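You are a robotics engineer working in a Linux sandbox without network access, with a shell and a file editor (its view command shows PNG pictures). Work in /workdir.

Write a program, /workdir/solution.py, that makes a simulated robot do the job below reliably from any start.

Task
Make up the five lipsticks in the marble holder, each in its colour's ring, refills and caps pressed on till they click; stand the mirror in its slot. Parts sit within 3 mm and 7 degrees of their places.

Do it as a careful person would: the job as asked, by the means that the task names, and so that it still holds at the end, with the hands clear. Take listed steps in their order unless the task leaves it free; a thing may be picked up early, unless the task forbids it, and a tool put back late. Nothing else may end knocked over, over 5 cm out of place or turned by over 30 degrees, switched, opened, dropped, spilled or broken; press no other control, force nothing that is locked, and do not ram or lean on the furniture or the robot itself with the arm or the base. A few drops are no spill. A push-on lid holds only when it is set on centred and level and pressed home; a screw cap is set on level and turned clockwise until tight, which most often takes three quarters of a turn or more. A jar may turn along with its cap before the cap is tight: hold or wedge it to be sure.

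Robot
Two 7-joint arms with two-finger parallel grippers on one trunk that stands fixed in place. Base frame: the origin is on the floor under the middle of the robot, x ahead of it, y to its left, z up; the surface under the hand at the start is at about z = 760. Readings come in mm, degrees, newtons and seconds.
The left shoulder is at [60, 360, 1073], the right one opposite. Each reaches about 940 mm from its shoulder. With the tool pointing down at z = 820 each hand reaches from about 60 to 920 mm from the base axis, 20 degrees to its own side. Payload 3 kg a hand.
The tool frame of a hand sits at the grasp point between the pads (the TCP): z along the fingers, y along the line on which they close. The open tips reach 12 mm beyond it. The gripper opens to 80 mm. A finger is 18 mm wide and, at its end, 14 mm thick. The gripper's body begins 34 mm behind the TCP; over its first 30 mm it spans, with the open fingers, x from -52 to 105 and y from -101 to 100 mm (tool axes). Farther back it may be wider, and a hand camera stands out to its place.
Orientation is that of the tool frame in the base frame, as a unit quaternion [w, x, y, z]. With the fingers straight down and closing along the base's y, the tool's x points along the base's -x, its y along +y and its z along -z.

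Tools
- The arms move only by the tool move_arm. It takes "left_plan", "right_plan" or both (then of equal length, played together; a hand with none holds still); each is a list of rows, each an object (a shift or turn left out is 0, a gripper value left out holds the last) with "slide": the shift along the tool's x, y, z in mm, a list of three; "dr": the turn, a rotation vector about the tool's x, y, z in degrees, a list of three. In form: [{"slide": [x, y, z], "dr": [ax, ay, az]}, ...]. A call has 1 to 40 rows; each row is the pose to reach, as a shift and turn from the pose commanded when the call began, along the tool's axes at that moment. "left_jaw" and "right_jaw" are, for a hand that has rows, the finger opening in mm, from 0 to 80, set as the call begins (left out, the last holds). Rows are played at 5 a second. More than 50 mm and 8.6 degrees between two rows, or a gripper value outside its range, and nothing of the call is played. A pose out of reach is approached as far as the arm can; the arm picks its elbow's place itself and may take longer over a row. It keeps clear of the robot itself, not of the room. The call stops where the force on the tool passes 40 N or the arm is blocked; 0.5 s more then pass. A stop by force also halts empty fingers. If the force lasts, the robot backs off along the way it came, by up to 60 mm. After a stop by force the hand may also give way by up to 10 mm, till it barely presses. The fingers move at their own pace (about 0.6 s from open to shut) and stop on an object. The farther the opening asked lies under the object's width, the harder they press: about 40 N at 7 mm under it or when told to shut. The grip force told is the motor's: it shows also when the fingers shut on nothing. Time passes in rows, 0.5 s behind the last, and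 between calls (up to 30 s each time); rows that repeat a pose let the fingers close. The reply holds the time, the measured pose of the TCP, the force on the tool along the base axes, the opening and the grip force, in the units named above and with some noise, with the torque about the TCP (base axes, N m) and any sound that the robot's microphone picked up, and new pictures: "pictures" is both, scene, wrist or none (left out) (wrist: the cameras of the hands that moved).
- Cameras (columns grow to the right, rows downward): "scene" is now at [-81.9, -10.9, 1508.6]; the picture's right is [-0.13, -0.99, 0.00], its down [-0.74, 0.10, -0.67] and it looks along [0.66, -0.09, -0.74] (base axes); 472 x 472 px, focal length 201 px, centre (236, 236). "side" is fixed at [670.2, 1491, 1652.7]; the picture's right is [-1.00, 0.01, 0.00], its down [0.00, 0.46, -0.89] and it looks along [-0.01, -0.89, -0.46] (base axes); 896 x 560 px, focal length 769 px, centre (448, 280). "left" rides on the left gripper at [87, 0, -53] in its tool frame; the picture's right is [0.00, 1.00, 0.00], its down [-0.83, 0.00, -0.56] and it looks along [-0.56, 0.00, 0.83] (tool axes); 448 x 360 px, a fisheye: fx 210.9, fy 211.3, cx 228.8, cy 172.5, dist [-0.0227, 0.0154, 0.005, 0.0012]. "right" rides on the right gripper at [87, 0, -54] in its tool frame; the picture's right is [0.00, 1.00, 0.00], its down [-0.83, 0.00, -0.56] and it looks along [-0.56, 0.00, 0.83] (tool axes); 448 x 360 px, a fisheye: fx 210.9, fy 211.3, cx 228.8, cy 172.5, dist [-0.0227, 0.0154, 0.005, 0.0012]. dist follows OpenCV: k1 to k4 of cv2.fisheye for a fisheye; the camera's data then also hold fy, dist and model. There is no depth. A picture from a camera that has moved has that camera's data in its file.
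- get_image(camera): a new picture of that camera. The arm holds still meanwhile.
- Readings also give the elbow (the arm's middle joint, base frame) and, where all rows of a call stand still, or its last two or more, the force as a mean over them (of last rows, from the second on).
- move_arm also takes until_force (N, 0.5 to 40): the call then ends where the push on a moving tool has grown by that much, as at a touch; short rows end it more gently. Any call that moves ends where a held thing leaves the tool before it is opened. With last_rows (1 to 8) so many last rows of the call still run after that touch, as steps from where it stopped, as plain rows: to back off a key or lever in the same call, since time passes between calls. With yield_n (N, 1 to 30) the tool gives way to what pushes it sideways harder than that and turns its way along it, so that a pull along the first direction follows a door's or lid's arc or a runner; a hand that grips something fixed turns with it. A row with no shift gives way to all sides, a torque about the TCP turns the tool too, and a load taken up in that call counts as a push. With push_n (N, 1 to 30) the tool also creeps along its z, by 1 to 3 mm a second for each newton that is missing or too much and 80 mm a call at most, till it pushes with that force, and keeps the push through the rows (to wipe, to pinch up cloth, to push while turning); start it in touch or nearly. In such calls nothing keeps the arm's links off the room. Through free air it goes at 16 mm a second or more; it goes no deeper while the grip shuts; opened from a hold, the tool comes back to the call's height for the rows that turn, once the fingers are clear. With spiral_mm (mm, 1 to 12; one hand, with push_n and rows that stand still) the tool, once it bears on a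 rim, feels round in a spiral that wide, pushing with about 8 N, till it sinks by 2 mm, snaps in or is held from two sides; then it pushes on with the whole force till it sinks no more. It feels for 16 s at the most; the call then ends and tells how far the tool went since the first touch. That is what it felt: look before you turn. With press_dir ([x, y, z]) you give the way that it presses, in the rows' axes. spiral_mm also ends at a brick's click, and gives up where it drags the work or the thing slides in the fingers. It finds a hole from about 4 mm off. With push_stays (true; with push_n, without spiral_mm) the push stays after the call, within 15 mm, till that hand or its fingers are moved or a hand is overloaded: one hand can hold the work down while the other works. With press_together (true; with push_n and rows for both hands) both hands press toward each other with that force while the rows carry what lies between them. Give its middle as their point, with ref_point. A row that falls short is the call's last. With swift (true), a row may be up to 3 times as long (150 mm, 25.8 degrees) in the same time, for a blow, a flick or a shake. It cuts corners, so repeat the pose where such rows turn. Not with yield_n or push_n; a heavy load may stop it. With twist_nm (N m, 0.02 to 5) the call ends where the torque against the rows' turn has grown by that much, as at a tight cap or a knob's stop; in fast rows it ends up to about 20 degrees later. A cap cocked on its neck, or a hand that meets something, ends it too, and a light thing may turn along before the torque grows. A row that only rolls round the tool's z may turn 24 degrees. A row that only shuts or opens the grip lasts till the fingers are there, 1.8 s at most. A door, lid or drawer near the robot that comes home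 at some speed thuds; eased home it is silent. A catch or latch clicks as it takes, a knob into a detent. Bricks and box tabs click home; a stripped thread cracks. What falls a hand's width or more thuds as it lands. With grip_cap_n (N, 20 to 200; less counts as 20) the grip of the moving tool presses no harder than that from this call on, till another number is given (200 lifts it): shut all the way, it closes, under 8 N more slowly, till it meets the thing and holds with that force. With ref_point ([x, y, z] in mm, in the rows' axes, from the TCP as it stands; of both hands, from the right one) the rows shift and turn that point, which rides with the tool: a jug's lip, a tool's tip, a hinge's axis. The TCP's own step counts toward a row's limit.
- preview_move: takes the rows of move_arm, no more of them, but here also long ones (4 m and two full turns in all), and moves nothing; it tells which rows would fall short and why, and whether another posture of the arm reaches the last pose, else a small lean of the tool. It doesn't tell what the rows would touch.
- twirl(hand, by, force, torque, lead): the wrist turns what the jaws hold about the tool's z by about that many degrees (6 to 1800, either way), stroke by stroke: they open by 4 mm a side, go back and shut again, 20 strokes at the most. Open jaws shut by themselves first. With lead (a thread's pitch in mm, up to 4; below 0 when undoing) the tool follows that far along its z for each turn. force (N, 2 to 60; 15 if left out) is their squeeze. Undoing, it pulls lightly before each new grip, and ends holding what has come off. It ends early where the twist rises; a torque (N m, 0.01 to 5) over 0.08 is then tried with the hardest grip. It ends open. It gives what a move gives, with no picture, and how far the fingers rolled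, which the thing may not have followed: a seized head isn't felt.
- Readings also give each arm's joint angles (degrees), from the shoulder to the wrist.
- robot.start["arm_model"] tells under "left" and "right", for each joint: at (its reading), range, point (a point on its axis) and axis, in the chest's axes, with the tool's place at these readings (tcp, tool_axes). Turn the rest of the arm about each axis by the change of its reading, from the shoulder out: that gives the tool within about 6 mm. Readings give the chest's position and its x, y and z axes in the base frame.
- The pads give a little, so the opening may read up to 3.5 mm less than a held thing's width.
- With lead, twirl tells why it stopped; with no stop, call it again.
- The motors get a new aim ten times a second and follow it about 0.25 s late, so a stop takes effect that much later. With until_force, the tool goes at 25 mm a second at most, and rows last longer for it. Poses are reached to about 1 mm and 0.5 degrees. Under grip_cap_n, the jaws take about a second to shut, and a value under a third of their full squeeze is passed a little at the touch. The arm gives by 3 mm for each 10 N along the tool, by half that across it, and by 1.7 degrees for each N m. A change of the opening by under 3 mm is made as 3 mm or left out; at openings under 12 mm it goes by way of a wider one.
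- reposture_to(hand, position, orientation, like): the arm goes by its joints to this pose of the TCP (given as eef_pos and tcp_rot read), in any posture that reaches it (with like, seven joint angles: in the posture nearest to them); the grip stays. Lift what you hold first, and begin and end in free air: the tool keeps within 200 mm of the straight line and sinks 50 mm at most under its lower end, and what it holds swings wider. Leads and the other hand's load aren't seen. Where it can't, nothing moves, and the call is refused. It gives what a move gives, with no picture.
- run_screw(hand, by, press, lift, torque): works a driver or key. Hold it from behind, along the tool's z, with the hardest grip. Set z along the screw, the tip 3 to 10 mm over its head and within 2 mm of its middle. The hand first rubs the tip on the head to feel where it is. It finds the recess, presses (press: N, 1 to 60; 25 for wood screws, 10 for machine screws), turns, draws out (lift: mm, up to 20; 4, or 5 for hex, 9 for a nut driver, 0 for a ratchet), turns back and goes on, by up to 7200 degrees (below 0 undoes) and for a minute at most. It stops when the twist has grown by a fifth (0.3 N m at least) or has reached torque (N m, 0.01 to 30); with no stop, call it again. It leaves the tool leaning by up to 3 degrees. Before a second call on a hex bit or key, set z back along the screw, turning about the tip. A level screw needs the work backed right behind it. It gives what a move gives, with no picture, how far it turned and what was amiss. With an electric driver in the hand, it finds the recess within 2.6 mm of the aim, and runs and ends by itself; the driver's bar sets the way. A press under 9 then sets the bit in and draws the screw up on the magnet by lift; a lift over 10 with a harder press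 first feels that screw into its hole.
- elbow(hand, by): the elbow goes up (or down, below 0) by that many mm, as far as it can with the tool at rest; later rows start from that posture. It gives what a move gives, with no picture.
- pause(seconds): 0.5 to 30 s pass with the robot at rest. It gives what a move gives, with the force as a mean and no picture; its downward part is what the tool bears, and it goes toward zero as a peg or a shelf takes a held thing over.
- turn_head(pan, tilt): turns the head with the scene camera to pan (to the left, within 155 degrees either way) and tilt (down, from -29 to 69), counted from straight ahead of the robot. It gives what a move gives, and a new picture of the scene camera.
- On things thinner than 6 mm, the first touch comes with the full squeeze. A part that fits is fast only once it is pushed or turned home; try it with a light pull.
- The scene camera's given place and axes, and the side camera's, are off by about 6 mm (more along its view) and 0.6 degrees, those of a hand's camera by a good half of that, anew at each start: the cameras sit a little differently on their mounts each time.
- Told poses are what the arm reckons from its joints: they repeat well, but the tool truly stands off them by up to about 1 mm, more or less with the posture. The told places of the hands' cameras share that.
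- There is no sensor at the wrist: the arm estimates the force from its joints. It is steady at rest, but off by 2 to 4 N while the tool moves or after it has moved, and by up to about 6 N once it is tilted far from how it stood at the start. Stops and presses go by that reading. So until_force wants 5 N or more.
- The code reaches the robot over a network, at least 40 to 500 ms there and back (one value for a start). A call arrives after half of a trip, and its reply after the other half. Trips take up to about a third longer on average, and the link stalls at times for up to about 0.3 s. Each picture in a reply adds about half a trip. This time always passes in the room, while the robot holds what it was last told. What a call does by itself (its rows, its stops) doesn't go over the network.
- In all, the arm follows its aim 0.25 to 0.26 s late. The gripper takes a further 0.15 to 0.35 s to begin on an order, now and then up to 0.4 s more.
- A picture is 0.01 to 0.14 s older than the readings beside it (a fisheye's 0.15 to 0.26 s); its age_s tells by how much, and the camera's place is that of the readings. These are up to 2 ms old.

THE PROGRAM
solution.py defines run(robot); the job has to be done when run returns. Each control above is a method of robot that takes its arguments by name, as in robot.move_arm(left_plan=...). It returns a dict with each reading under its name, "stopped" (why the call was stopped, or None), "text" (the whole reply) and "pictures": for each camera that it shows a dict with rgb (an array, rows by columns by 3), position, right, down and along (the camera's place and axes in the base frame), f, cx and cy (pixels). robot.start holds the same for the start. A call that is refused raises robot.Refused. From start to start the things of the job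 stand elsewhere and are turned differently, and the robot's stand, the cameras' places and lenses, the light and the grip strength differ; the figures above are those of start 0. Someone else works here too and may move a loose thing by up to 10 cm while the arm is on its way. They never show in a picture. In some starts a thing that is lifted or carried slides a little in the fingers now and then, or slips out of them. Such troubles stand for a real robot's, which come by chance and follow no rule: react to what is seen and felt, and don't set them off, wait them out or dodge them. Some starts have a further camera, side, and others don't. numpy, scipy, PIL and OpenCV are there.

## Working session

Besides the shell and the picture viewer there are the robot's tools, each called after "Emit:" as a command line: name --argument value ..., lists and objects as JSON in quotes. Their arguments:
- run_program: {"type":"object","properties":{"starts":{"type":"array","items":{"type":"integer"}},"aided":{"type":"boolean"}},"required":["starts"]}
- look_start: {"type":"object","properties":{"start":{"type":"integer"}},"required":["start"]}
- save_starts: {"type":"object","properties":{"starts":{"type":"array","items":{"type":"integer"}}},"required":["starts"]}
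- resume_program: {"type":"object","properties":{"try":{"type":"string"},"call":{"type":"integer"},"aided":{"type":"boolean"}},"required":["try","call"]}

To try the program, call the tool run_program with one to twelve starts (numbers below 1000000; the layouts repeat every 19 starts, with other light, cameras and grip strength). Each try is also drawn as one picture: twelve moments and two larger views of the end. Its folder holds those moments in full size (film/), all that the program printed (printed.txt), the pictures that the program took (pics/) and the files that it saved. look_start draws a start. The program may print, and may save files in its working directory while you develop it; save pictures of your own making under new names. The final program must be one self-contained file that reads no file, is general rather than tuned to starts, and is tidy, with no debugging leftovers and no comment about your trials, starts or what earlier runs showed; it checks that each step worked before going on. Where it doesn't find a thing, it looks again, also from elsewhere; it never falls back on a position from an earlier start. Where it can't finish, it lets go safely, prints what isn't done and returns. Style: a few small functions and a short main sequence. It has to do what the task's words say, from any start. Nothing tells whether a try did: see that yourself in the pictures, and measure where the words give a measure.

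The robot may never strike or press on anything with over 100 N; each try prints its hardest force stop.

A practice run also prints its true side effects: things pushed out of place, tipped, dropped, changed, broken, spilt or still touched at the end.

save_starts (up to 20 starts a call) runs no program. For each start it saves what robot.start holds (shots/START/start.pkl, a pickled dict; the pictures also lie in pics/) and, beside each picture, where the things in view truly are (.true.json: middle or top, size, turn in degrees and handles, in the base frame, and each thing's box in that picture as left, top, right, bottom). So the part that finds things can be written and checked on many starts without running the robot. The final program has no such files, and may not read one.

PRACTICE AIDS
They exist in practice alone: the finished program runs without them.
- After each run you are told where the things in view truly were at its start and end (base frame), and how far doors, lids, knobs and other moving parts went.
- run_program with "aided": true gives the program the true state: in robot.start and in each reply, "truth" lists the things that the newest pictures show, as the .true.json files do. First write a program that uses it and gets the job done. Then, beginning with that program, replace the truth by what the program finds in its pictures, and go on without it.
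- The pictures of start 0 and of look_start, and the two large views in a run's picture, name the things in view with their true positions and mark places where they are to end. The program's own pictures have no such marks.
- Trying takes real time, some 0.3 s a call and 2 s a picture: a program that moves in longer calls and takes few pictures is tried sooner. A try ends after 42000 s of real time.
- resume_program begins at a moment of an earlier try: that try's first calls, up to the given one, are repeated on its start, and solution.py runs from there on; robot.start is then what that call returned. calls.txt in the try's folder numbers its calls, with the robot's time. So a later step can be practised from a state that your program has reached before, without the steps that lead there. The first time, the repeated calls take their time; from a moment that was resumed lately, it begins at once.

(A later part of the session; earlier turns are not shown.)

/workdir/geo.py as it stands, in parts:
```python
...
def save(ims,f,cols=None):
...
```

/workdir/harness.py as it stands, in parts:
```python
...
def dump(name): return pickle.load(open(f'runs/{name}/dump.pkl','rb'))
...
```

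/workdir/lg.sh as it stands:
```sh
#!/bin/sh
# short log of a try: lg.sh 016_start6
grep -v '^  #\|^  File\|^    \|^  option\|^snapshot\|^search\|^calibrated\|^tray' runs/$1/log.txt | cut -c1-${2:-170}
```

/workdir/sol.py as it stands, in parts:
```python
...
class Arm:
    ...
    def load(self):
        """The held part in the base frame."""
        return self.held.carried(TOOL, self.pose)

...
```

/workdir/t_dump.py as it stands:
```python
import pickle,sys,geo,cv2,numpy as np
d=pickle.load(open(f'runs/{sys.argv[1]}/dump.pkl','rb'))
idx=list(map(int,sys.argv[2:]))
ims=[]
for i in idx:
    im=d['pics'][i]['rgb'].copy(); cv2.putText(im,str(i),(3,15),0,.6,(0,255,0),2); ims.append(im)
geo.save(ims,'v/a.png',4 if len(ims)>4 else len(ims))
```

Emit:
run_program --starts '[6,9,15,2]'

```text
start 6: the program ran to its end; ended at 1342 s after 519 calls; force stops 0; side effects: gel brush was pushed out of place; picture: runs/016_start6/film.png
truly, at the start (base frame, mm): lipstick holder middle [584.0, -103.0, 773.0], turned -73.0 degrees; red lipstick case middle [659.0, 330.0, 780.0], turned -137.0 degrees; pink lipstick case middle [643.0, -328.0, 785.0], turned 59.0 degrees; orange lipstick case middle [522.0, 146.0, 785.0], turned 175.0 degrees; purple lipstick case middle [638.0, -475.0, 785.0], turned -28.0 degrees; brown lipstick case middle [513.0, 211.0, 785.0], turned -19.0 degrees; two-sided mirror middle [639.0, -405.0, 807.0], turned -83.0 degrees; red lipstick refill middle [455.0, -508.0, 768.0], turned 163.0 degrees; pink lipstick refill middle [592.0, 69.0, 773.0], turned 51.0 degrees; orange lipstick refill middle [576.0, -304.0, 773.0], turned -83.0 degrees; purple lipstick refill middle [616.0, 211.0, 773.0], turned 44.0 degrees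; brown lipstick refill middle [501.0, 57.0, 773.0], turned -89.0 degrees; red lipstick cap middle [666.0, 114.0, 771.0], turned -80.0 degrees; pink lipstick cap middle [520.0, -383.0, 776.0], turned -7.0 degrees; orange lipstick cap middle [563.0, 118.0, 776.0], turned 136.0 degrees; purple lipstick cap middle [571.0, -409.0, 776.0], turned -62.0 degrees
truly, at the end (base frame, mm): lipstick holder middle [584.0, -103.0, 773.0], turned -73.0 degrees; red lipstick case middle [549.0, -21.0, 788.0], turned -160.0 degrees; pink lipstick case middle [562.0, -64.0, 788.0], turned 57.0 degrees; orange lipstick case middle [575.0, -106.0, 788.0], turned 98.0 degrees; purple lipstick case middle [587.0, -148.0, 788.0], turned 50.0 degrees; brown lipstick case middle [600.0, -189.0, 788.0], turned 152.0 degrees; two-sided mirror middle [674.0, -22.0, 762.0], turned 104.0 degrees; red lipstick refill middle [549.0, -21.0, 822.0], turned -155.0 degrees; pink lipstick refill middle [564.0, 194.0, 773.0], turned -51.0 degrees; orange lipstick refill middle [576.0, -304.0, 773.0], turned -83.0 degrees; purple lipstick refill middle [587.0, -148.0, 822.0], turned -175.0 degrees; brown lipstick refill middle [501.0, 57.0, 773.0], turned -89.0 degrees; red lipstick cap middle [666.0, 114.0, 771.0], turned -80.0 degrees; pink lipstick cap middle [521.0, -383.0, 776.0], turned -8.0 degrees; orange lipstick cap middle [563.0, 118.0, 776.0], turned -133.0 degrees; purple lipstick cap middle [571.0, -409.0, 776.0], turned -152.0 degrees
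7 placed 5 troubles

start 9: the program ran to its end; ended at 1213 s after 447 calls; force stops 0; side effects: none; picture: runs/016_start9/film.png
truly, at the start (base frame, mm): lipstick holder middle [688.0, -59.0, 773.0], turned -78.0 degrees; red lipstick case middle [764.0, 102.0, 780.0], turned 42.0 degrees; pink lipstick case middle [722.0, -311.0, 785.0], turned -1.0 degrees; orange lipstick case middle [695.0, 208.0, 785.0], turned 60.0 degrees; purple lipstick case middle [660.0, -457.0, 785.0], turned -62.0 degrees; brown lipstick case middle [789.0, 322.0, 785.0], turned -33.0 degrees; two-sided mirror middle [773.0, -349.0, 807.0], turned -89.0 degrees; red lipstick refill middle [694.0, -388.0, 773.0], turned 52.0 degrees; pink lipstick refill middle [605.0, 242.0, 768.0], turned 154.0 degrees; orange lipstick refill middle [610.0, -426.0, 768.0], turned 70.0 degrees; purple lipstick refill middle [678.0, 313.0, 773.0], turned -73.0 degrees; brown lipstick refill middle [818.0, 116.0, 768.0], turned 3.0 degrees; red lipstick cap middle [613.0, 384.0, 771.0], turned 86.0 degrees; pink lipstick cap middle [674.0, -250.0, 776.0], turned -18.0 degrees; orange lipstick cap middle [696.0, 264.0, 776.0], turned 9.0 degrees; purple lipstick cap middle [669.0, -313.0, 776.0], turned -116.0 degrees
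truly, at the end (base frame, mm): lipstick holder middle [688.0, -59.0, 773.0], turned -78.0 degrees; red lipstick case middle [659.0, 25.0, 788.0], turned 4.0 degrees; pink lipstick case middle [668.0, -18.0, 788.0], turned -63.0 degrees; orange lipstick case middle [678.0, -61.0, 788.0], turned 4.0 degrees; purple lipstick case middle [688.0, -103.0, 788.0], turned 95.0 degrees; brown lipstick case middle [697.0, -147.0, 788.0], turned -112.0 degrees; two-sided mirror middle [726.0, -294.0, 779.0], turned -107.0 degrees; red lipstick refill middle [659.0, 25.0, 822.0], turned -158.0 degrees; pink lipstick refill middle [605.0, 242.0, 768.0], turned 154.0 degrees; orange lipstick refill middle [610.0, -426.0, 768.0], turned 70.0 degrees; purple lipstick refill middle [735.0, 221.0, 773.0], turned -42.0 degrees; brown lipstick refill middle [818.0, 116.0, 768.0], turned 3.0 degrees; red lipstick cap middle [613.0, 384.0, 771.0], turned 86.0 degrees; pink lipstick cap middle [675.0, -247.0, 776.0], turned 73.0 degrees; orange lipstick cap middle [696.0, 264.0, 776.0], turned 100.0 degrees; purple lipstick cap middle [653.0, -308.0, 776.0], turned 149.0 degrees
6 placed 5 troubles

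start 15: the program ran to its end; ended at 1126 s after 423 calls; force stops 0; side effects: none; picture: runs/016_start15/film.png
truly, at the start (base frame, mm): lipstick holder middle [431.0, -7.0, 773.0], turned 82.0 degrees; red lipstick case middle [345.0, 125.0, 771.0], turned 178.0 degrees; pink lipstick case middle [402.0, -334.0, 785.0], turned 0.0 degrees; orange lipstick case middle [432.0, 291.0, 785.0], turned 91.0 degrees; purple lipstick case middle [487.0, -196.0, 785.0], turned -101.0 degrees; brown lipstick case middle [371.0, 384.0, 785.0], turned -178.0 degrees; two-sided mirror middle [464.0, -297.0, 807.0], turned -94.0 degrees; red lipstick refill middle [441.0, -371.0, 773.0], turned 22.0 degrees; pink lipstick refill middle [319.0, 433.0, 768.0], turned 94.0 degrees; orange lipstick refill middle [429.0, -247.0, 773.0], turned 161.0 degrees; purple lipstick refill middle [391.0, 362.0, 773.0], turned 0.0 degrees; brown lipstick refill middle [367.0, 247.0, 773.0], turned 39.0 degrees; red lipstick cap middle [445.0, 342.0, 776.0], turned 146.0 degrees; pink lipstick cap middle [356.0, -339.0, 776.0], turned -65.0 degrees; orange lipstick cap middle [511.0, 204.0, 771.0], turned -11.0 degrees; purple lipstick cap middle [469.0, -384.0, 776.0], turned 66.0 degrees
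truly, at the end (base frame, mm): lipstick holder middle [431.0, -7.0, 773.0], turned 82.0 degrees; red lipstick case middle [430.0, -96.0, 788.0], turned -50.0 degrees; pink lipstick case middle [436.0, -53.0, 788.0], turned 27.0 degrees; orange lipstick case middle [441.0, -8.0, 788.0], turned 16.0 degrees; purple lipstick case middle [447.0, 35.0, 788.0], turned -44.0 degrees; brown lipstick case middle [453.0, 78.0, 788.0], turned 114.0 degrees; two-sided mirror middle [390.0, -168.0, 782.0], turned 149.0 degrees; red lipstick refill middle [441.0, -371.0, 773.0], turned 22.0 degrees; pink lipstick refill middle [319.0, 433.0, 768.0], turned 94.0 degrees; orange lipstick refill middle [429.0, -247.0, 773.0], turned 162.0 degrees; purple lipstick refill middle [392.0, 360.0, 773.0], turned -73.0 degrees; brown lipstick refill middle [406.0, 257.0, 773.0], turned -162.0 degrees; red lipstick cap middle [445.0, 342.0, 776.0], turned -123.0 degrees; pink lipstick cap middle [356.0, -339.0, 776.0], turned 25.0 degrees; orange lipstick cap middle [511.0, 204.0, 771.0], turned -11.0 degrees; purple lipstick cap middle [469.0, -384.0, 776.0], turned -25.0 degrees
5 placed 5 troubles

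start 2: the program ran to its end; ended at 1548 s after 661 calls; force stops 0; side effects: none; picture: runs/016_start2/film.png
truly, at the start (base frame, mm): lipstick holder middle [507.0, 46.0, 773.0], turned 164.0 degrees; red lipstick case middle [473.0, 158.0, 780.0], turned -27.0 degrees; pink lipstick case middle [410.0, -280.0, 780.0], turned -167.0 degrees; orange lipstick case middle [464.0, 351.0, 785.0], turned -172.0 degrees; purple lipstick case middle [501.0, -318.0, 785.0], turned 138.0 degrees; brown lipstick case middle [475.0, 302.0, 785.0], turned 40.0 degrees; two-sided mirror middle [568.0, -330.0, 807.0], turned -90.0 degrees; red lipstick refill middle [630.0, -208.0, 768.0], turned -35.0 degrees; pink lipstick refill middle [408.0, 402.0, 768.0], turned -114.0 degrees; orange lipstick refill middle [513.0, -364.0, 773.0], turned 95.0 degrees; purple lipstick refill middle [565.0, 378.0, 773.0], turned 130.0 degrees; brown lipstick refill middle [553.0, 159.0, 768.0], turned -10.0 degrees; red lipstick cap middle [515.0, 363.0, 776.0], turned -119.0 degrees; pink lipstick cap middle [465.0, -437.0, 776.0], turned -6.0 degrees; orange lipstick cap middle [401.0, 244.0, 771.0], turned 75.0 degrees; purple lipstick cap middle [448.0, -328.0, 776.0], turned -109.0 degrees
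truly, at the end (base frame, mm): lipstick holder middle [504.0, 39.0, 773.0], turned 166.0 degrees; red lipstick case middle [592.0, 28.0, 788.0], turned -2.0 degrees; pink lipstick case middle [549.0, 38.0, 788.0], turned -3.0 degrees; orange lipstick case middle [506.0, 48.0, 788.0], turned -160.0 degrees; purple lipstick case middle [464.0, 59.0, 788.0], turned -56.0 degrees; brown lipstick case middle [420.0, 70.0, 788.0], turned 43.0 degrees; two-sided mirror middle [513.0, -286.0, 773.0], turned -91.0 degrees; red lipstick refill middle [630.0, -208.0, 768.0], turned -35.0 degrees; pink lipstick refill middle [549.0, 38.0, 822.0], turned -70.0 degrees; orange lipstick refill middle [506.0, 48.0, 822.0], turned -91.0 degrees; purple lipstick refill middle [566.0, 391.0, 773.0], turned 5.0 degrees; brown lipstick refill middle [420.0, 70.0, 822.0], turned -100.0 degrees; red lipstick cap middle [515.0, 363.0, 776.0], turned -22.0 degrees; pink lipstick cap middle [465.0, -437.0, 776.0], turned -103.0 degrees; orange lipstick cap middle [401.0, 244.0, 771.0], turned 75.0 degrees; purple lipstick cap middle [448.0, -328.0, 776.0], turned -14.0 degrees
8 placed 5 troubles
```

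```bash
cd /workdir && ./lg.sh 016_start6 150 | tail -n +20 | head -120
```

```text
seated orange case True 0.54
== purple case in right -2.57
sight purple case [ 640.31 -475.21  785.5 ] [0. 0. 1.] moved [ 2.03 -1.48  0.  ] q 0.5 0.52
grasp [205.88 -12.74  33.7   -0.22   6.03] -2.22 [ 640.11 -475.31  798.7 ] 25.88 [11.46  5.56]
holder [ 585.4  -102.41  286.84] [0.28 0.31 0.27] 0.95
tap [0. 0. 0.] off [-0.97 -0.44 -0.02]
seated purple case True 0.48
== brown case in left -0.81
sight brown case [514.06 211.57 785.5 ] [0. 0. 1.] moved [-0.67 -0.37  0.  ] q 0.54 0.74
grasp [148.24   4.38  32.7    0.1    5.87] -0.82 [514.15 211.52 797.7 ] -31.76 [-3.73  2.31]
holder [ 585.4  -102.62  286.52] [ 0.   -0.21 -0.32] 0.92
tap [0. 0. 0.] off [ 0.27 -0.16 -0.12]
seated brown case True 0.59
== red refill passed right -1.68
sight red refill [ 456.89 -508.21  768.2 ] [-0.31 -0.95  0.  ] moved [-0.01 -0.74  0.  ] q 0.73 0.84
grasp [ 90.38 -92.13   7.5   -7.95   5.77] -1.65 [ 461.7  -493.48  776.15] -108.3 [-0.3  -2.14]
in giver [0.72 0.37 1.36] [ 0.01  0.   -0.15] 0.0
TROUBLE the red refill doesn't show in the fingers
mirror [315.24 352.46 170.14] 0.05
mirror [ 640.67 -405.82   97.26] 0.39
== red refill passed right -1.85
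sight red refill [ 621.47 -337.07  773.2 ] [1.   0.07 0.  ] moved [-0.35 -0.39  0.  ] q 0.72 0.79
grasp [ 90.09 -99.45   6.11  -8.31   5.37] -1.82 [ 604.62 -338.23  781.51] 3.88 [9.42 0.73]
in giver [ 1.98  0.46 -0.73] [0.   0.   0.03] 0.69
holder [ 584.49 -102.66  286.64] [-0.92 -0.04  0.12] 0.89
tap [0. 0. 0.] off [-0.99  0.27  0.99]
seated red refill True 0.24
== purple refill passed left -1.21
sight purple refill [616.4 211.1 773.2] [ 0.69 -0.72  0.  ] moved [-0.81  0.59  0.  ] q 0.71 0.8
grasp [ 89.78 -90.28   7.92  -8.07   5.68] -1.18 [606.03 222.05 781.27] -46.44 [ 0.03 -0.35]
in giver [ 1.38 -0.37  0.69] [ 0.01 -0.   -0.15] 0.0
TROUBLE the purple refill doesn't show in the fingers
mirror [346.64 359.12 144.49] 0.1
mirror [ 640.63 -405.67   97.24] 0.39
== purple refill passed left -1.32
sight purple refill [575.05 171.14 773.2 ] [-0.53 -0.85  0.  ] moved [-0.19  0.63  0.  ] q 0.67 0.79
grasp [ 90.05 -90.23   7.9   -8.19   5.45] -1.21 [583.   183.98 781.39] -121.8 [-0.08 -0.22]
in giver [ 1.38 -0.37  0.68] [ 0.01 -0.   -0.15] 0.0
TROUBLE the purple refill doesn't show in the fingers
mirror [313.48 370.03 141.72] 0.09
mirror [ 640.82 -405.66   97.13] 0.39
== purple refill passed left -1.24
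sight purple refill [549.27 187.82 773.2 ] [-0.72 -0.69  0.  ] moved [-0.82  0.05  0.  ] q 0.68 0.74
grasp [ 89.78 -90.28   7.92  -8.07   5.68] -1.21 [560.15 198.26 781.27] -136.05 [-0.35 -0.04]
in giver [-0.39 -0.88 -0.6 ] [ 0.   -0.    0.04] 0.7
holder [ 585.54 -102.48  286.61] [ 1.05  0.18 -0.03] 0.9
tap [0. 0. 0.] off [ 0.1  -0.27  1.61]
seated purple refill True 0.38
== pink refill moved left -1.8
sight pink refill [593.29  69.73 773.2 ] [-0.77  0.64  0.  ] moved [ 0.71 -0.64  0.  ] q 0.8 0.85
grasp [277.36  80.42  23.91  10.54   5.82] -2.02 [593.45  71.35 783.65] -38.87 [  2.78 -11.74]
== pink refill passed left -1.28
sight pink refill [580.07 185.56 773.2 ] [-0.7  -0.72  0.  ] moved [0.6  0.73 0.16] q 0.8 0.76
grasp [ 90.63 -90.03   7.9   -8.05   6.23] -1.22 [590.55 196.43 781.25] -134.3 [ 0.43 -0.46]
in giver [ 1.38 -0.36  0.69] [ 0.01  0.   -0.15] 0.0
TROUBLE the pink refill doesn't show in the fingers
mirror [320.96 364.92 143.73] 0.11
mirror [ 640.85 -405.9    97.03] 0.37
== pink refill passed left -1.21
sight pink refill [542.3  185.27 773.2 ] [ 0.43 -0.9   0.  ] moved [-1.14 -0.26  0.  ] q 0.7 0.8
grasp [ 89.78 -90.28   7.92  -8.07   5.68] -1.18 [535.81 198.89 781.27] -64.39 [-0.08 -0.35]
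in giver [ 1.38 -0.37  0.68] [ 0.01 -0.   -0.15] 0.0
TROUBLE the pink refill doesn't show in the fingers
mirror [773.78 444.44  94.24] 0.05
mirror [ 640.5  -405.51   97.19] 0.37
mirror [ 640.45 -406.41   96.66] [-0.06 -0.9  -0.52] 0.51
holder [ 585.2  -102.17  286.68] [-0.34  0.31  0.08] 0.91
tap [0. 0. 0.] off [ 0.14 -0.15 -2.5 ]
cpu 175.15
```

```bash
cd /workdir && tail -n 24 runs/016_start6/log.txt | cut -c1-200; grep -B4 "^in giver" runs/016_start6/log.txt | head -12 | cut -c1-200
```

```text
  #500  t1300.8 r 12 [640.7, -406.3, 919.8] F [-1.0, 1.9, -1.7] w 79.8 0.1 q [ 43  26 -50 119  27  47 -40] pic167 {'right_jaw': 80.0}
  #501  t1304.3 r 13 [641.0, -405.2, 920.0] F [0.1, 0.9, -0.2] w 79.8 0.0 q [  29   21  -35  119   17   45 -113] pic168 {'right_jaw': 80.0}
mirror [ 640.45 -406.41   96.66] [-0.06 -0.9  -0.52] 0.51
  #502  t1306.1 r 2 [639.7, -406.5, 913.5] F [-0.9, -0.4, -1.3] w 20.2 0.1 q [  29   21  -35  120   18   44 -113] {'right_jaw': 20.0}
  #503  t1308.9 r 10 [640.3, -406.7, 864.6] F [0.8, 0.8, 0.0] w 20.2 0.1 q [  27   27  -32  120   23   39 -117] {'until_force': 7}
  #504  t1311.6 r 10 [641.1, -406.4, 841.6] F [0.6, 0.5, -1.6] w 20.2 0.1 q [  26   30  -30  119   25   37 -118] {'until_force': 7}
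  #505  t1313.8 r 5 [641.0, -406.4, 841.8] F [-1.2, 0.9, -1.0] w 5.0 25.1 q [  26   30  -30  119   25   37 -118] {'right_jaw': 0.0}
  #506  t1316.0 r 7 [640.4, -406.4, 866.6] F [-1.2, 0.6, -1.3] w 5.0 24.2 q [  27   27  -32  120   22   39 -116] 
  #507  t1317.3 r 3 [640.5, -406.3, 950.2] F [-0.7, 0.5, 0.8] w 5.0 25.1 q [  32   18  -38  119   14   48 -111] 
  #508  t1318.5 r 2 [640.1, -406.2, 1020.3] F [-2.1, -0.5, -0.6] w 5.0 24.2 q [  33   11  -39  115    8   56 -107] 
  #509  t1321.1 r 9 [615.7, -94.0, 1019.3] F [-2.0, -0.7, -3.2] w 5.0 24.9 q [ 56  17 -34 107  11  59  -8] 
  #510  t1322.8 r 5 [614.7, -93.4, 920.3] F [-3.1, 0.1, -0.8] w 80.0 0.0 q [ 55  25 -31 112  18  48 -12] pic169 {'right_jaw': 80.0} heard: thud
  #511  t1326.3 r 13 [614.4, -93.1, 919.9] F [-2.8, -1.6, -0.1] w 80.0 0.1 q [ 42  23 -18 112  10  46 -87] pic170 {'right_jaw': 80.0}
holder [ 585.2  -102.17  286.68] [-0.34  0.31  0.08] 0.91
  #512  t1328.1 r 4 [614.5, -93.8, 883.6] F [-1.9, 1.6, 0.6] w 80.0 0.0 q [ 43  27 -18 113  12  42 -89] 
  #513  t1329.1 r 1 [614.5, -93.6, 875.7] F [-1.0, -0.2, -0.3] w 80.0 0.1 q [ 43  28 -18 112  12  42 -89] 
  #514  t1330.0 r 1 [614.4, -93.5, 868.9] F [-1.5, 0.6, 0.7] w 80.0 0.1 q [ 42  28 -17 113  13  41 -90] 
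  #515  t1334.4 r 18 [614.6, -93.5, 842.5] F [-3.6, 0.3, -1.0] w 80.0 0.1 q [ 41  31 -16 112  14  38 -90] {'until_force': 7}
tap [0. 0. 0.] off [ 0.14 -0.15 -2.5 ]
  #516  t1336.6 r 5 [614.5, -93.2, 842.5] F [-1.3, -1.1, -0.6] w 17.8 0.1 q [ 42  31 -16 113  14  38 -90] {'right_jaw': 18.0}
  #517  t1338.1 r 4 [614.6, -93.2, 918.9] F [-1.8, -0.5, -1.3] w 17.8 0.1 q [ 42  23 -18 112   9  46 -87] 
  #518  t1341.1 r 11 [561.8, -434.3, 1080.9] F [-2.3, -0.2, 0.6] w 17.8 0.0 q [ 29  -9 -36 125  -6  62 -94] 
  #519 elbow t1342.2 r 0 [562.0, -434.0, 1080.7] F [-1.7, -0.6, -2.0] w 17.8 0.1 q [ 29  -9 -36 125  -6  62 -94] {'hand': 'right', 'by': 200} right hand out of reach, approached as far as the arm can:
cpu 175.15
  #165  t405.6 r 26 [582.6, -52.2, 929.7] F [-1.4, 0.0, -1.2] w 15.3 24.9 q [  -7   21   33  123   61   36 -119] 
  #166  t408.8 l 8 [582.0, 61.5, 1026.9] F [-1.3, -2.3, -1.0] w 79.8 0.1 q [  -6    8   28  123   58   46 -109] 
  #167  t410.4 l 4 [582.2, 13.5, 982.2] F [-1.2, -2.8, 0.1] w 79.8 0.0 q [  -5   17   34  120   58   37 -109] pic53 {'left_jaw': 80.0}
  #168  t414.1 l 14 [582.7, 13.0, 982.0] F [-1.3, -2.7, 0.0] w 79.8 0.0 q [  2  16  26 120  60  40 -20] pic54 {'left_jaw': 80.0}
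in giver [0.72 0.37 1.36] [ 0.01  0.   -0.15] 0.0
--
  #214  t547.1 r 13 [583.4, -52.1, 936.1] F [-0.7, 0.1, 0.0] w 15.1 24.4 q [   6   19   17  122   71   43 -124] 
  #215  t549.2 l 7 [584.6, 67.3, 1025.8] F [0.5, -3.1, 0.0] w 79.8 0.1 q [   7    8   13  122   63   50 -113] 
  #216  t550.8 l 4 [584.3, 17.0, 985.3] F [-1.7, -3.1, 0.2] w 79.8 0.1 q [  10   15   16  120   67   44 -115] pic73 {'left_jaw': 80.0}
  #217  t554.5 l 14 [583.5, 17.0, 984.4] F [0.6, -3.3, -0.4] w 79.8 0.1 q [ 14  15  12 120  68  44 -26] pic74 {'left_jaw': 80.0}
in giver [ 1.98  0.46 -0.73] [0.   0.   0.03] 0.69
--
```

```bash
cd /workdir && grep -h -B1 " elbow " runs/016_start9/log.txt | grep -o "#[0-9]* \(elbow\)\?\|[lr] [0-9]* \[[^]]*\]\|q \[[^]]*\]" | paste - - - | head -24; python3 t_dump.py 016_start6 53 54 73 74 75 76 77 170
```

```text
#21 	l 12 [577.6, 299.6, 1080.7]	q [-52  -9  57 123   9  62 -90]
#22 elbow	l 0 [578.0, 298.9, 1080.3]	q [-52  -9  57 123   9  62 -90]
#51 	l 6 [763.6, 102.4, 919.2]	q [ -2  51  34  71 -28  66  -6]
#52 elbow	l 0 [763.3, 102.0, 920.2]	q [ 12  46  12  72 -10  63 -14]
#74 	r 6 [721.2, -310.9, 920.5]	q [ -24   34   33  100  -22   53 -145]
#75 elbow	r 0 [721.4, -310.1, 920.2]	q [ -18   32   25  100  -17   52 -148]
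#128 	r 10 [580.7, -389.4, 1079.5]	q [ -71  -12   65  123   13   63 -103]
#129 elbow	r 0 [580.9, -389.0, 1079.0]	q [-45  -6  41 123   5  62 -97]
#167 	r 16 [580.1, -388.0, 1079.9]	q [-30  -5  26 123   2  62 -95]
#168 elbow	r 0 [580.1, -388.1, 1079.6]	q [-30  -5  26 123   2  62 -95]
#211 	r 10 [579.5, -387.7, 1079.9]	q [-109   16  111  123  -16   64  -80]
#212 elbow	r 0 [579.8, -387.5, 1080.0]	q [-119   11  118  123  -11   63  -84]
#244 	r 13 [579.7, -386.8, 1080.4]	q [-112   14  113  123  -15   63  -82]
#245 elbow	r 0 [579.7, -387.1, 1080.5]	q [-128    9  127  123   -8   62  -87]
#277 	r 12 [580.5, -388.2, 1080.0]	q [ -82  -20   73  122   22   65 -110]
#278 elbow	r 0 [580.5, -388.7, 1079.7]	q [-57  -8  52 123   7  62 -99]
#296 	r 13 [579.1, -388.1, 1080.6]	q [-36  -6  32 123   3  62 -96]
#297 elbow	r 0 [579.3, -387.5, 1080.9]	q [-36  -6  32 123   3  62 -95]
#355 	l 17 [580.4, 300.3, 1079.6]	q [ 40  -5 -33 122  -3  62 -81]
#356 elbow	l 0 [580.4, 300.2, 1079.7]	q [ 40  -5 -33 122  -3  62 -81]
#367 	l 12 [581.7, 300.0, 1079.1]	q [ 56  -6 -49 122  -5  62 -80]
#368 elbow	l 0 [582.1, 300.5, 1079.2]	q [ 56  -6 -49 122  -5  62 -80]
#406 	l 7 [580.0, 299.3, 1080.7]	q [ 62  -8 -54 122  -7  62 -78]
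#407 elbow	l 0 [580.7, 300.0, 1080.7]	q [ 62  -7 -54 122  -7  63 -78]
```

View /workdir/v/a.png

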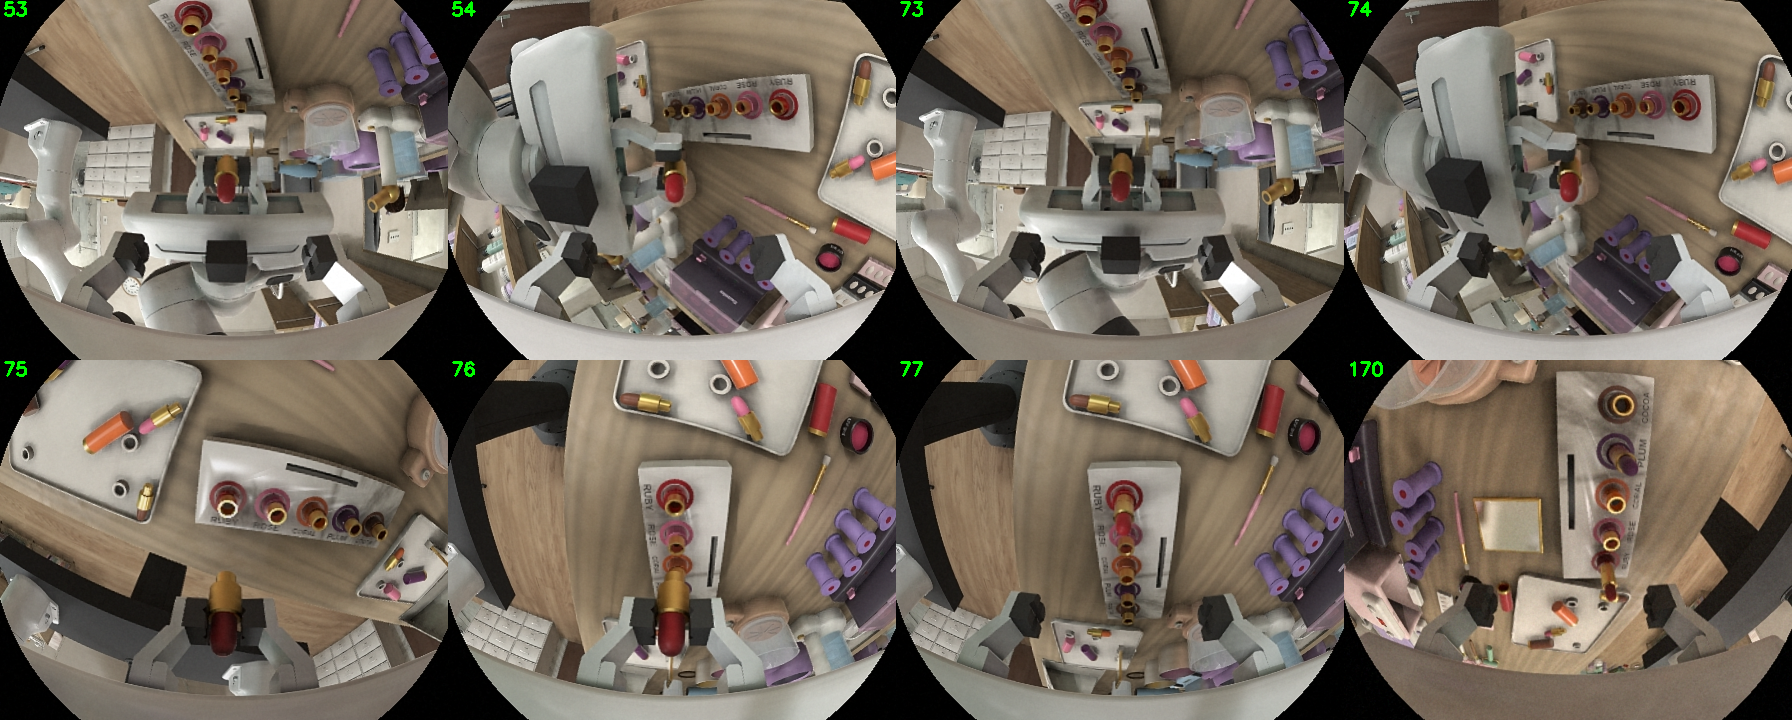

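```bash
cd /workdir && for s in 2 9 15; do echo "--- $s"; ./lg.sh 016_start$s 120 | grep -v '^grasp\|^mirror\|^seated\|^sight' | sed 's/holder \[[^]]*\]/H/; s/tap \[0. 0. 0.\]//' | tr -s ' ' | tr '\n' ';' | sed 's/==/\n==/g'; echo; done
```

```text
--- 2

== red case in left -0.71;H [-0.98 -1.02 -0.23] 0.82; off [-0.58 -0.38 -0.1 ];
== pink case in right -0.8;H [1.06 0.75 0.18] 0.92; off [ 0.81 -0.36 15.68];tap [-0.9 0. 0. ] off [-0.14 -0.32 15.22];tap [0.9 0. 0. ] off [ 1.78 -0.21 15.63];tap [ 0. -0.9 0. ] off [ 0.71 -1.26 16.38];tap [0. 0.9 0. ] off [-0.35 0.98 -0.18];
== orange case in left -0.68;H [-1.15 -0.87 -0.36] 0.83; off [-0.5 0.59 -0.1 ];
== purple case in right -0.77;H [1.5 1.14 0.41] 0.96; off [-0.55 -0.07 15.19];tap [-0.9 0. 0. ] off [-0.64 -0.04 15.19];tap [0.9 0. 0. ] off [-0.14 -0.39 16. ];tap [ 0. -0.9 0. ] off [-0.31 -1.38 16.4 ];tap [0. 0.9 0. ] off [-1.06 0.28 14.78];tap [-0.9 -0.9 0. ] off [-1.14 -0.74 15.28];tap [-0.9 0.9 0. ] off [-1.05 0.8 -0.33];
== brown case in left -0.68;H [-1.84 -0.79 -0.4 ] 0.92; off [ 0.12 -0.41 -0.1 ];
== orange refill passed right -2.68;in giver [-1.54 2.41 -0.83] [0. 0. 0.05] 0.64;H [ 0.02 -0.48 -0. ] 0.85; off [ 0.01 -0.32 2.06];
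== brown refill passed left -2.62;in giver [ 2.26 1.17 -1.09] [ 0. -0. -0.02] 0.82;H [1.37 1.96 0.54] 0.91; off [-0.41 -0.54 -0.32];
== pink refill moved left -0.79;
== pink refill passed left -1.5;in giver [ 1.38 -0.37 0.68] [ 0.01 -0. -0.15] 0.0;TROUBLE the pink refill doesn't show in the fingers;
== pink refill passed left -1.96;in giver [-1.05 -0.91 -1.07] [0. 0. 0.03] 0.76;H [ 0.07 -0.67 -0.13] 0.82; off [ 0.63 -0.09 2.2 ];
== purple refill moved left -0.27;
== purple refill passed left -1.41;in giver [ 1.38 -0.36 0.69] [ 0.01 -0. -0.15] 0.0;TROUBLE the purple refill doesn't show in the fingers;
== purple refill passed left -1.21;in giver [ 1.38 -0.37 0.69] [ 0.01 0. -0.15] 0.0;TROUBLE the purple refill doesn't show in the fingers;
== purple refill passed left -1.2;in giver [ 1.38 -0.37 0.69] [ 0.01 0. -0.15] 0.0;TROUBLE the purple refill doesn't show in the fingers;
== purple refill passed left -1.22;in giver [ 1.38 -0.37 0.68] [ 0.01 0. -0.15] 0.0;TROUBLE the purple refill doesn't show in the fingers;H [ 0.04 0.47 -0.05] 0.91; off [ 0.63 -1.05 12.3 ];tap [-0.9 0. 0. ] off [-0.5 -0.63 12.2 ];tap [0.9 0. 0. ] off [ 1.53 -0.06 12.3 ];tap [ 0. -0.9 0. ] off [ 0.17 -1.54 12.4 ];tap [0. 0.9 0. ] off [ 0.21 0.42 12.5 ];tap [-0.9 -0.9 0. ] off [-0.45 -1.16 12.3 ];tap [-0.9 0.9 0. ] off [-0.7 0.16 12.2 ];tap [ 0.9 -0.9 0. ] off [ 1.56 -1.42 11.6 ];tap [0.9 0.9 0. ] off [ 0.69 0.28 12.2 ];tap [-1.8 0. 0. ] off [-2.01 -0.82 12.5 ];tap [1.8 0. 0. ] off [ 1.78 0.08 12.2 ];tap [-1.8 -0.9 0. ] off [-2.05 -1.33 12.1 ];tap [-1.8 0.9 0. ] off [-1.88 0.39 12.6 ];tap [ 1.8 -0.9 0. ] off [ 2.16 -1.49 12.4 ];tap [1.8 0.9 0. ] off [ 1.85 0.68 12.4 ];tap [-2.7 0. 0. ] off [-2.4 0.02 12.1 ];tap [ 0. -1.8 0. ] off [ 0.22 -2.49 12.3 ];tap [0. 1.8 0. ] off [-0.11 1.13 12.4 ];tap [2.7 0. 0. ]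 off [ 2.44 -0.52 12.7 ];tap [-0.9 -1.8 0. ] off [-1.46 -2.54 -3.1 ];cpu 199.51;
--- 9

== red case in left -0.69;H [-1.4 -1.01 -0.5 ] 0.95; off [ 0.04 0.15 -0.2 ];
== pink case in right -0.9;H [1.51 0.91 0.5 ] 0.97; off [ 0.11 0.21 -0.1 ];
== orange case in left -0.68;H [-1.06 -0.24 0.01] 0.96; off [-0.28 0.3 -0.2 ];
== purple case in right -2.2;H [ 0.88 0.3 -0.03] 0.95; off [ 0.2 -0.45 0.29];
== brown case in left -1.71;H [-0.82 -0.84 -0.04] 0.93; off [-0.31 0.36 -0.53];
== red refill passed right -1.72;TROUBLE the fingers missed the red refill;
== red refill passed right -2.36;in giver [1.26 1.66 0.43] [ 0. -0. 0.03] 0.78;H [ 0.43 0.04 -0.28] 0.9; off [-0.22 -0.55 1.23];
== purple refill passed left -1.29;in giver [ 1.38 -0.37 0.69] [ 0.01 -0. -0.15] 0.0;TROUBLE the purple refill doesn't show in the fingers;
== purple refill passed left -1.21;in giver [ 1.38 -0.36 0.69] [ 0.01 -0. -0.15] 0.0;TROUBLE the purple refill doesn't show in the fingers;
== purple refill passed left -1.21;in giver [ 1.38 -0.38 0.69] [ 0.01 -0. -0.15] 0.0;TROUBLE the purple refill doesn't show in the fingers;
== purple refill passed left -1.33;in giver [ 1.38 -0.36 0.7 ] [ 0.01 -0. -0.15] 0.0;TROUBLE the purple refill doesn't show in the fingers;H [0.29 0.53 0.28] 0.89; off [ 0.32 0.63 -2.8 ];cpu 157.43;
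--- 15

== red case passed left -1.91;in giver [-0.2 0.95 -0.68] [ 0. -0. -0.02] 0.57;H [ 0.58 -0.09 0.03] 0.95; off [ 0.13 -0.24 -1.08];
== pink case in right -0.88;H [-0.21 -0.21 -0.03] 0.95; off [ 0.41 -0.13 -0.08];
== orange case in left -0.69;H [-2.17 0.58 0.29] 0.96; off [-0.31 0.79 15.3 ];tap [-0.9 0. 0. ] off [-0.76 0.56 15.9 ];tap [0.9 0. 0. ] off [ 0.36 0.57 -0.1 ];
== purple case in right -0.72;H [ 1.57 -0.45 -0.33] 0.95; off [-0.65 0.22 1.3 ];
== brown case in left -0.96;H [-1.59 0.19 0.36] 0.92; off [ 0.07 0.81 -0.11];
== brown refill passed left -3.51;TROUBLE the left hand was stopped: stopped in row 8 (left hand): the held thing left the tool; the commanded pose is now;
== brown refill passed left -1.4;in giver [ 1.39 -0.38 0.66] [ 0. 0. -0.15] 0.0;TROUBLE the brown refill doesn't show in the fingers;
== brown refill passed left -1.32;in giver [ 1.38 -0.36 0.69] [ 0.01 0. -0.15] 0.0;TROUBLE the brown refill doesn't show in the fingers;
== brown refill passed left -1.43;in giver [ 1.38 -0.36 0.69] [ 0.01 -0. -0.15] 0.0;TROUBLE the brown refill doesn't show in the fingers;
== brown refill passed left -1.31;in giver [ 1.38 -0.37 0.68] [ 0.01 0. -0.15] 0.0;TROUBLE the brown refill doesn't show in the fingers;H [ 1.85 -0.63 -0.14] 0.93; off [-0.05 -0.64 -3. ];cpu 160.05;
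```

```bash
cd /workdir && grep -B13 "TROUBLE the fingers missed" runs/016_start9/log.txt | cut -c1-220; grep -B12 "TROUBLE the left hand was" runs/016_start15/log.txt | cut -c1-220
```

```text
  #154  t390.5 r 1 [678.8, -376.3, 920.3] F [2.9, 0.1, -1.5] w 80.0 0.1 q [-31  26  32 111 -18  48 -32] 
  #155  t393.5 r 11 [679.5, -376.5, 920.3] F [0.2, 0.9, -0.5] w 80.0 0.1 q [-17  21  16 116 -13  39  46] 
  #156  t395.2 r 4 [679.1, -376.6, 875.1] F [2.6, 0.8, -1.0] w 80.0 0.0 q [-17  26  16 116 -16  34  48] pic52 {'right_jaw': 80.0}
sight red refill [ 693.95 -387.79  773.2 ] [ 0.79 -0.61  0.  ] moved [-0.87 -0.37  0.  ] q 0.72 0.8
grasp [ 90.94 -95.34   6.87  -8.19   5.69] -1.59 [ 681.06 -378.09  781.39] -37.52 [ 4.81 -2.5 ]
  #157 preview_move tNone  every row is in reach
  #158  t398.7 r 3 [679.0, -377.9, 852.7] F [1.9, 1.0, 0.8] w 27.7 0.0 q [-16  29  15 116 -18  32  48] {'right_jaw': 27.785862174475078}
  #159  t401.5 r 10 [679.6, -376.0, 803.8] F [1.5, 1.3, -0.1] w 27.7 0.0 q [-14  35  12 114 -20  28  50] {'until_force': 7}
  #160  t404.4 r 10 [680.9, -378.7, 780.7] F [2.3, 2.0, 0.0] w 27.7 0.1 q [-13  38  11 113 -21  26  51] {'until_force': 7}
  #161  t406.6 r 5 [680.9, -378.7, 780.8] F [2.2, 2.0, 0.0] w 0.0 21.2 q [-13  38  11 113 -21  26  51] {'right_jaw': 0.0}
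  #162  t408.8 r 5 [680.9, -378.7, 780.8] F [2.2, 2.1, 0.0] w 28.1 0.1 q [-13  38  11 113 -21  26  51] {'right_jaw': 27.785862174475078}
  #163  t410.2 r 3 [678.8, -377.5, 802.6] F [1.7, 0.2, -2.1] w 28.1 0.0 q [-14  35  12 114 -20  27  50] 
  #164  t412.2 r 6 [678.8, -377.6, 920.5] F [2.0, 0.7, -2.4] w 28.1 0.0 q [-18  22  18 116 -14  40  46] 
TROUBLE the fingers missed the red refill
  #169  t411.1 l 11 [363.3, 230.6, 920.4] F [0.5, 1.4, -1.5] w 80.1 0.1 q [-21 -24  49 160  21  50  57] 
  #170  t412.6 l 4 [362.4, 231.7, 875.0] F [1.8, 1.1, -1.8] w 80.1 0.1 q [-27 -14  55 161  15  40  62] pic54 {'left_jaw': 80.0}
sight brown refill [367.92 246.29 773.2 ] [0.67 0.74 0.  ] moved [ 0.94 -1.86  0.  ] q 0.71 0.81
grasp [101.27 -88.15   7.43 -10.68   4.71] -3.08 [358.97 233.38 783.68] 47.82 [-9.57  6.22]
  #171 preview_move tNone  every row is in reach
  #172  t415.8 l 3 [362.7, 231.5, 855.5] F [0.0, 2.9, -1.2] w 25.5 0.1 q [-30  -9  57 162  10  35  64] {'left_jaw': 25.829376360385552}
  #173  t418.8 l 11 [362.4, 230.6, 804.5] F [1.4, 2.5, 0.4] w 25.5 0.1 q [-34  10  52 160 -25  27  89] {'until_force': 7}
  #174  t421.4 l 9 [359.2, 233.6, 784.4] F [2.1, 0.6, -2.2] w 25.5 0.1 q [-28  15  44 159 -35  25  96] {'until_force': 7}
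  #175  t423.4 l 5 [359.1, 233.8, 784.4] F [2.4, 1.2, -2.0] w 15.1 30.1 q [-28  15  44 159 -35  25  96] {'left_jaw': 0.0}
  #176  t424.8 l 3 [362.4, 230.8, 805.6] F [1.1, 0.4, -2.0] w 15.1 29.7 q [-34  10  52 160 -24  27  89] 
  #177  t426.8 l 6 [363.4, 230.2, 920.5] F [1.0, -0.3, -1.8] w 15.1 30.0 q [-25 -26  53 159  23  52  54] 
  #178  t429.1 l 19 [388.6, 141.3, 921.9] F [-0.3, 1.4, -0.3] w 0.0 20.9 q [ -8 -14  40 155  38  40  -5]  heard: thud stopped in row 8 (left hand): the held thing left the tool; the commanded pose is now the measured one
TROUBLE the left hand was stopped: stopped in row 8 (left hand): the held thing left the tool; the commanded pose is now the measured one
```

```bash
cd /workdir && python3 - <<'E'
import pickle,geo,cv2
ims=[]
for r,idx in(('016_start9',[52,53+0]),('016_start15',[53,54])):
    d=pickle.load(open(f'runs/{r}/dump.pkl','rb'))
    ims+=[d['pics'][i]['rgb'] for i in idx]
geo.save(ims,'v/a.png',4)
E
grep -A45 "TROUBLE the fingers missed" runs/016_start9/log.txt | grep "red refill" | cut -c1-150;  grep -A45 "TROUBLE the left hand was" runs/016_start15/log.txt | grep "brown refill" | cut -c1-150
```

```text
TROUBLE the fingers missed the red refill
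    red refill [ 670.15 -436.79  773.2 ] [ 0.07 -1.    0.  ] 0.67 [1.06 0.09]
  option red refill passed -2.36
== red refill passed right -2.36
    brown refill [367.25 109.51 768.2 ] [-1.   -0.06  0.  ] 0.81 [ 0.39 -0.22]
    brown refill [ 429.04 -246.09  773.2 ] [-0.33 -0.94  0.  ] 0.86 [ 0.65 -0.48]
  option brown refill passed -1.4
== brown refill passed left -1.4
```

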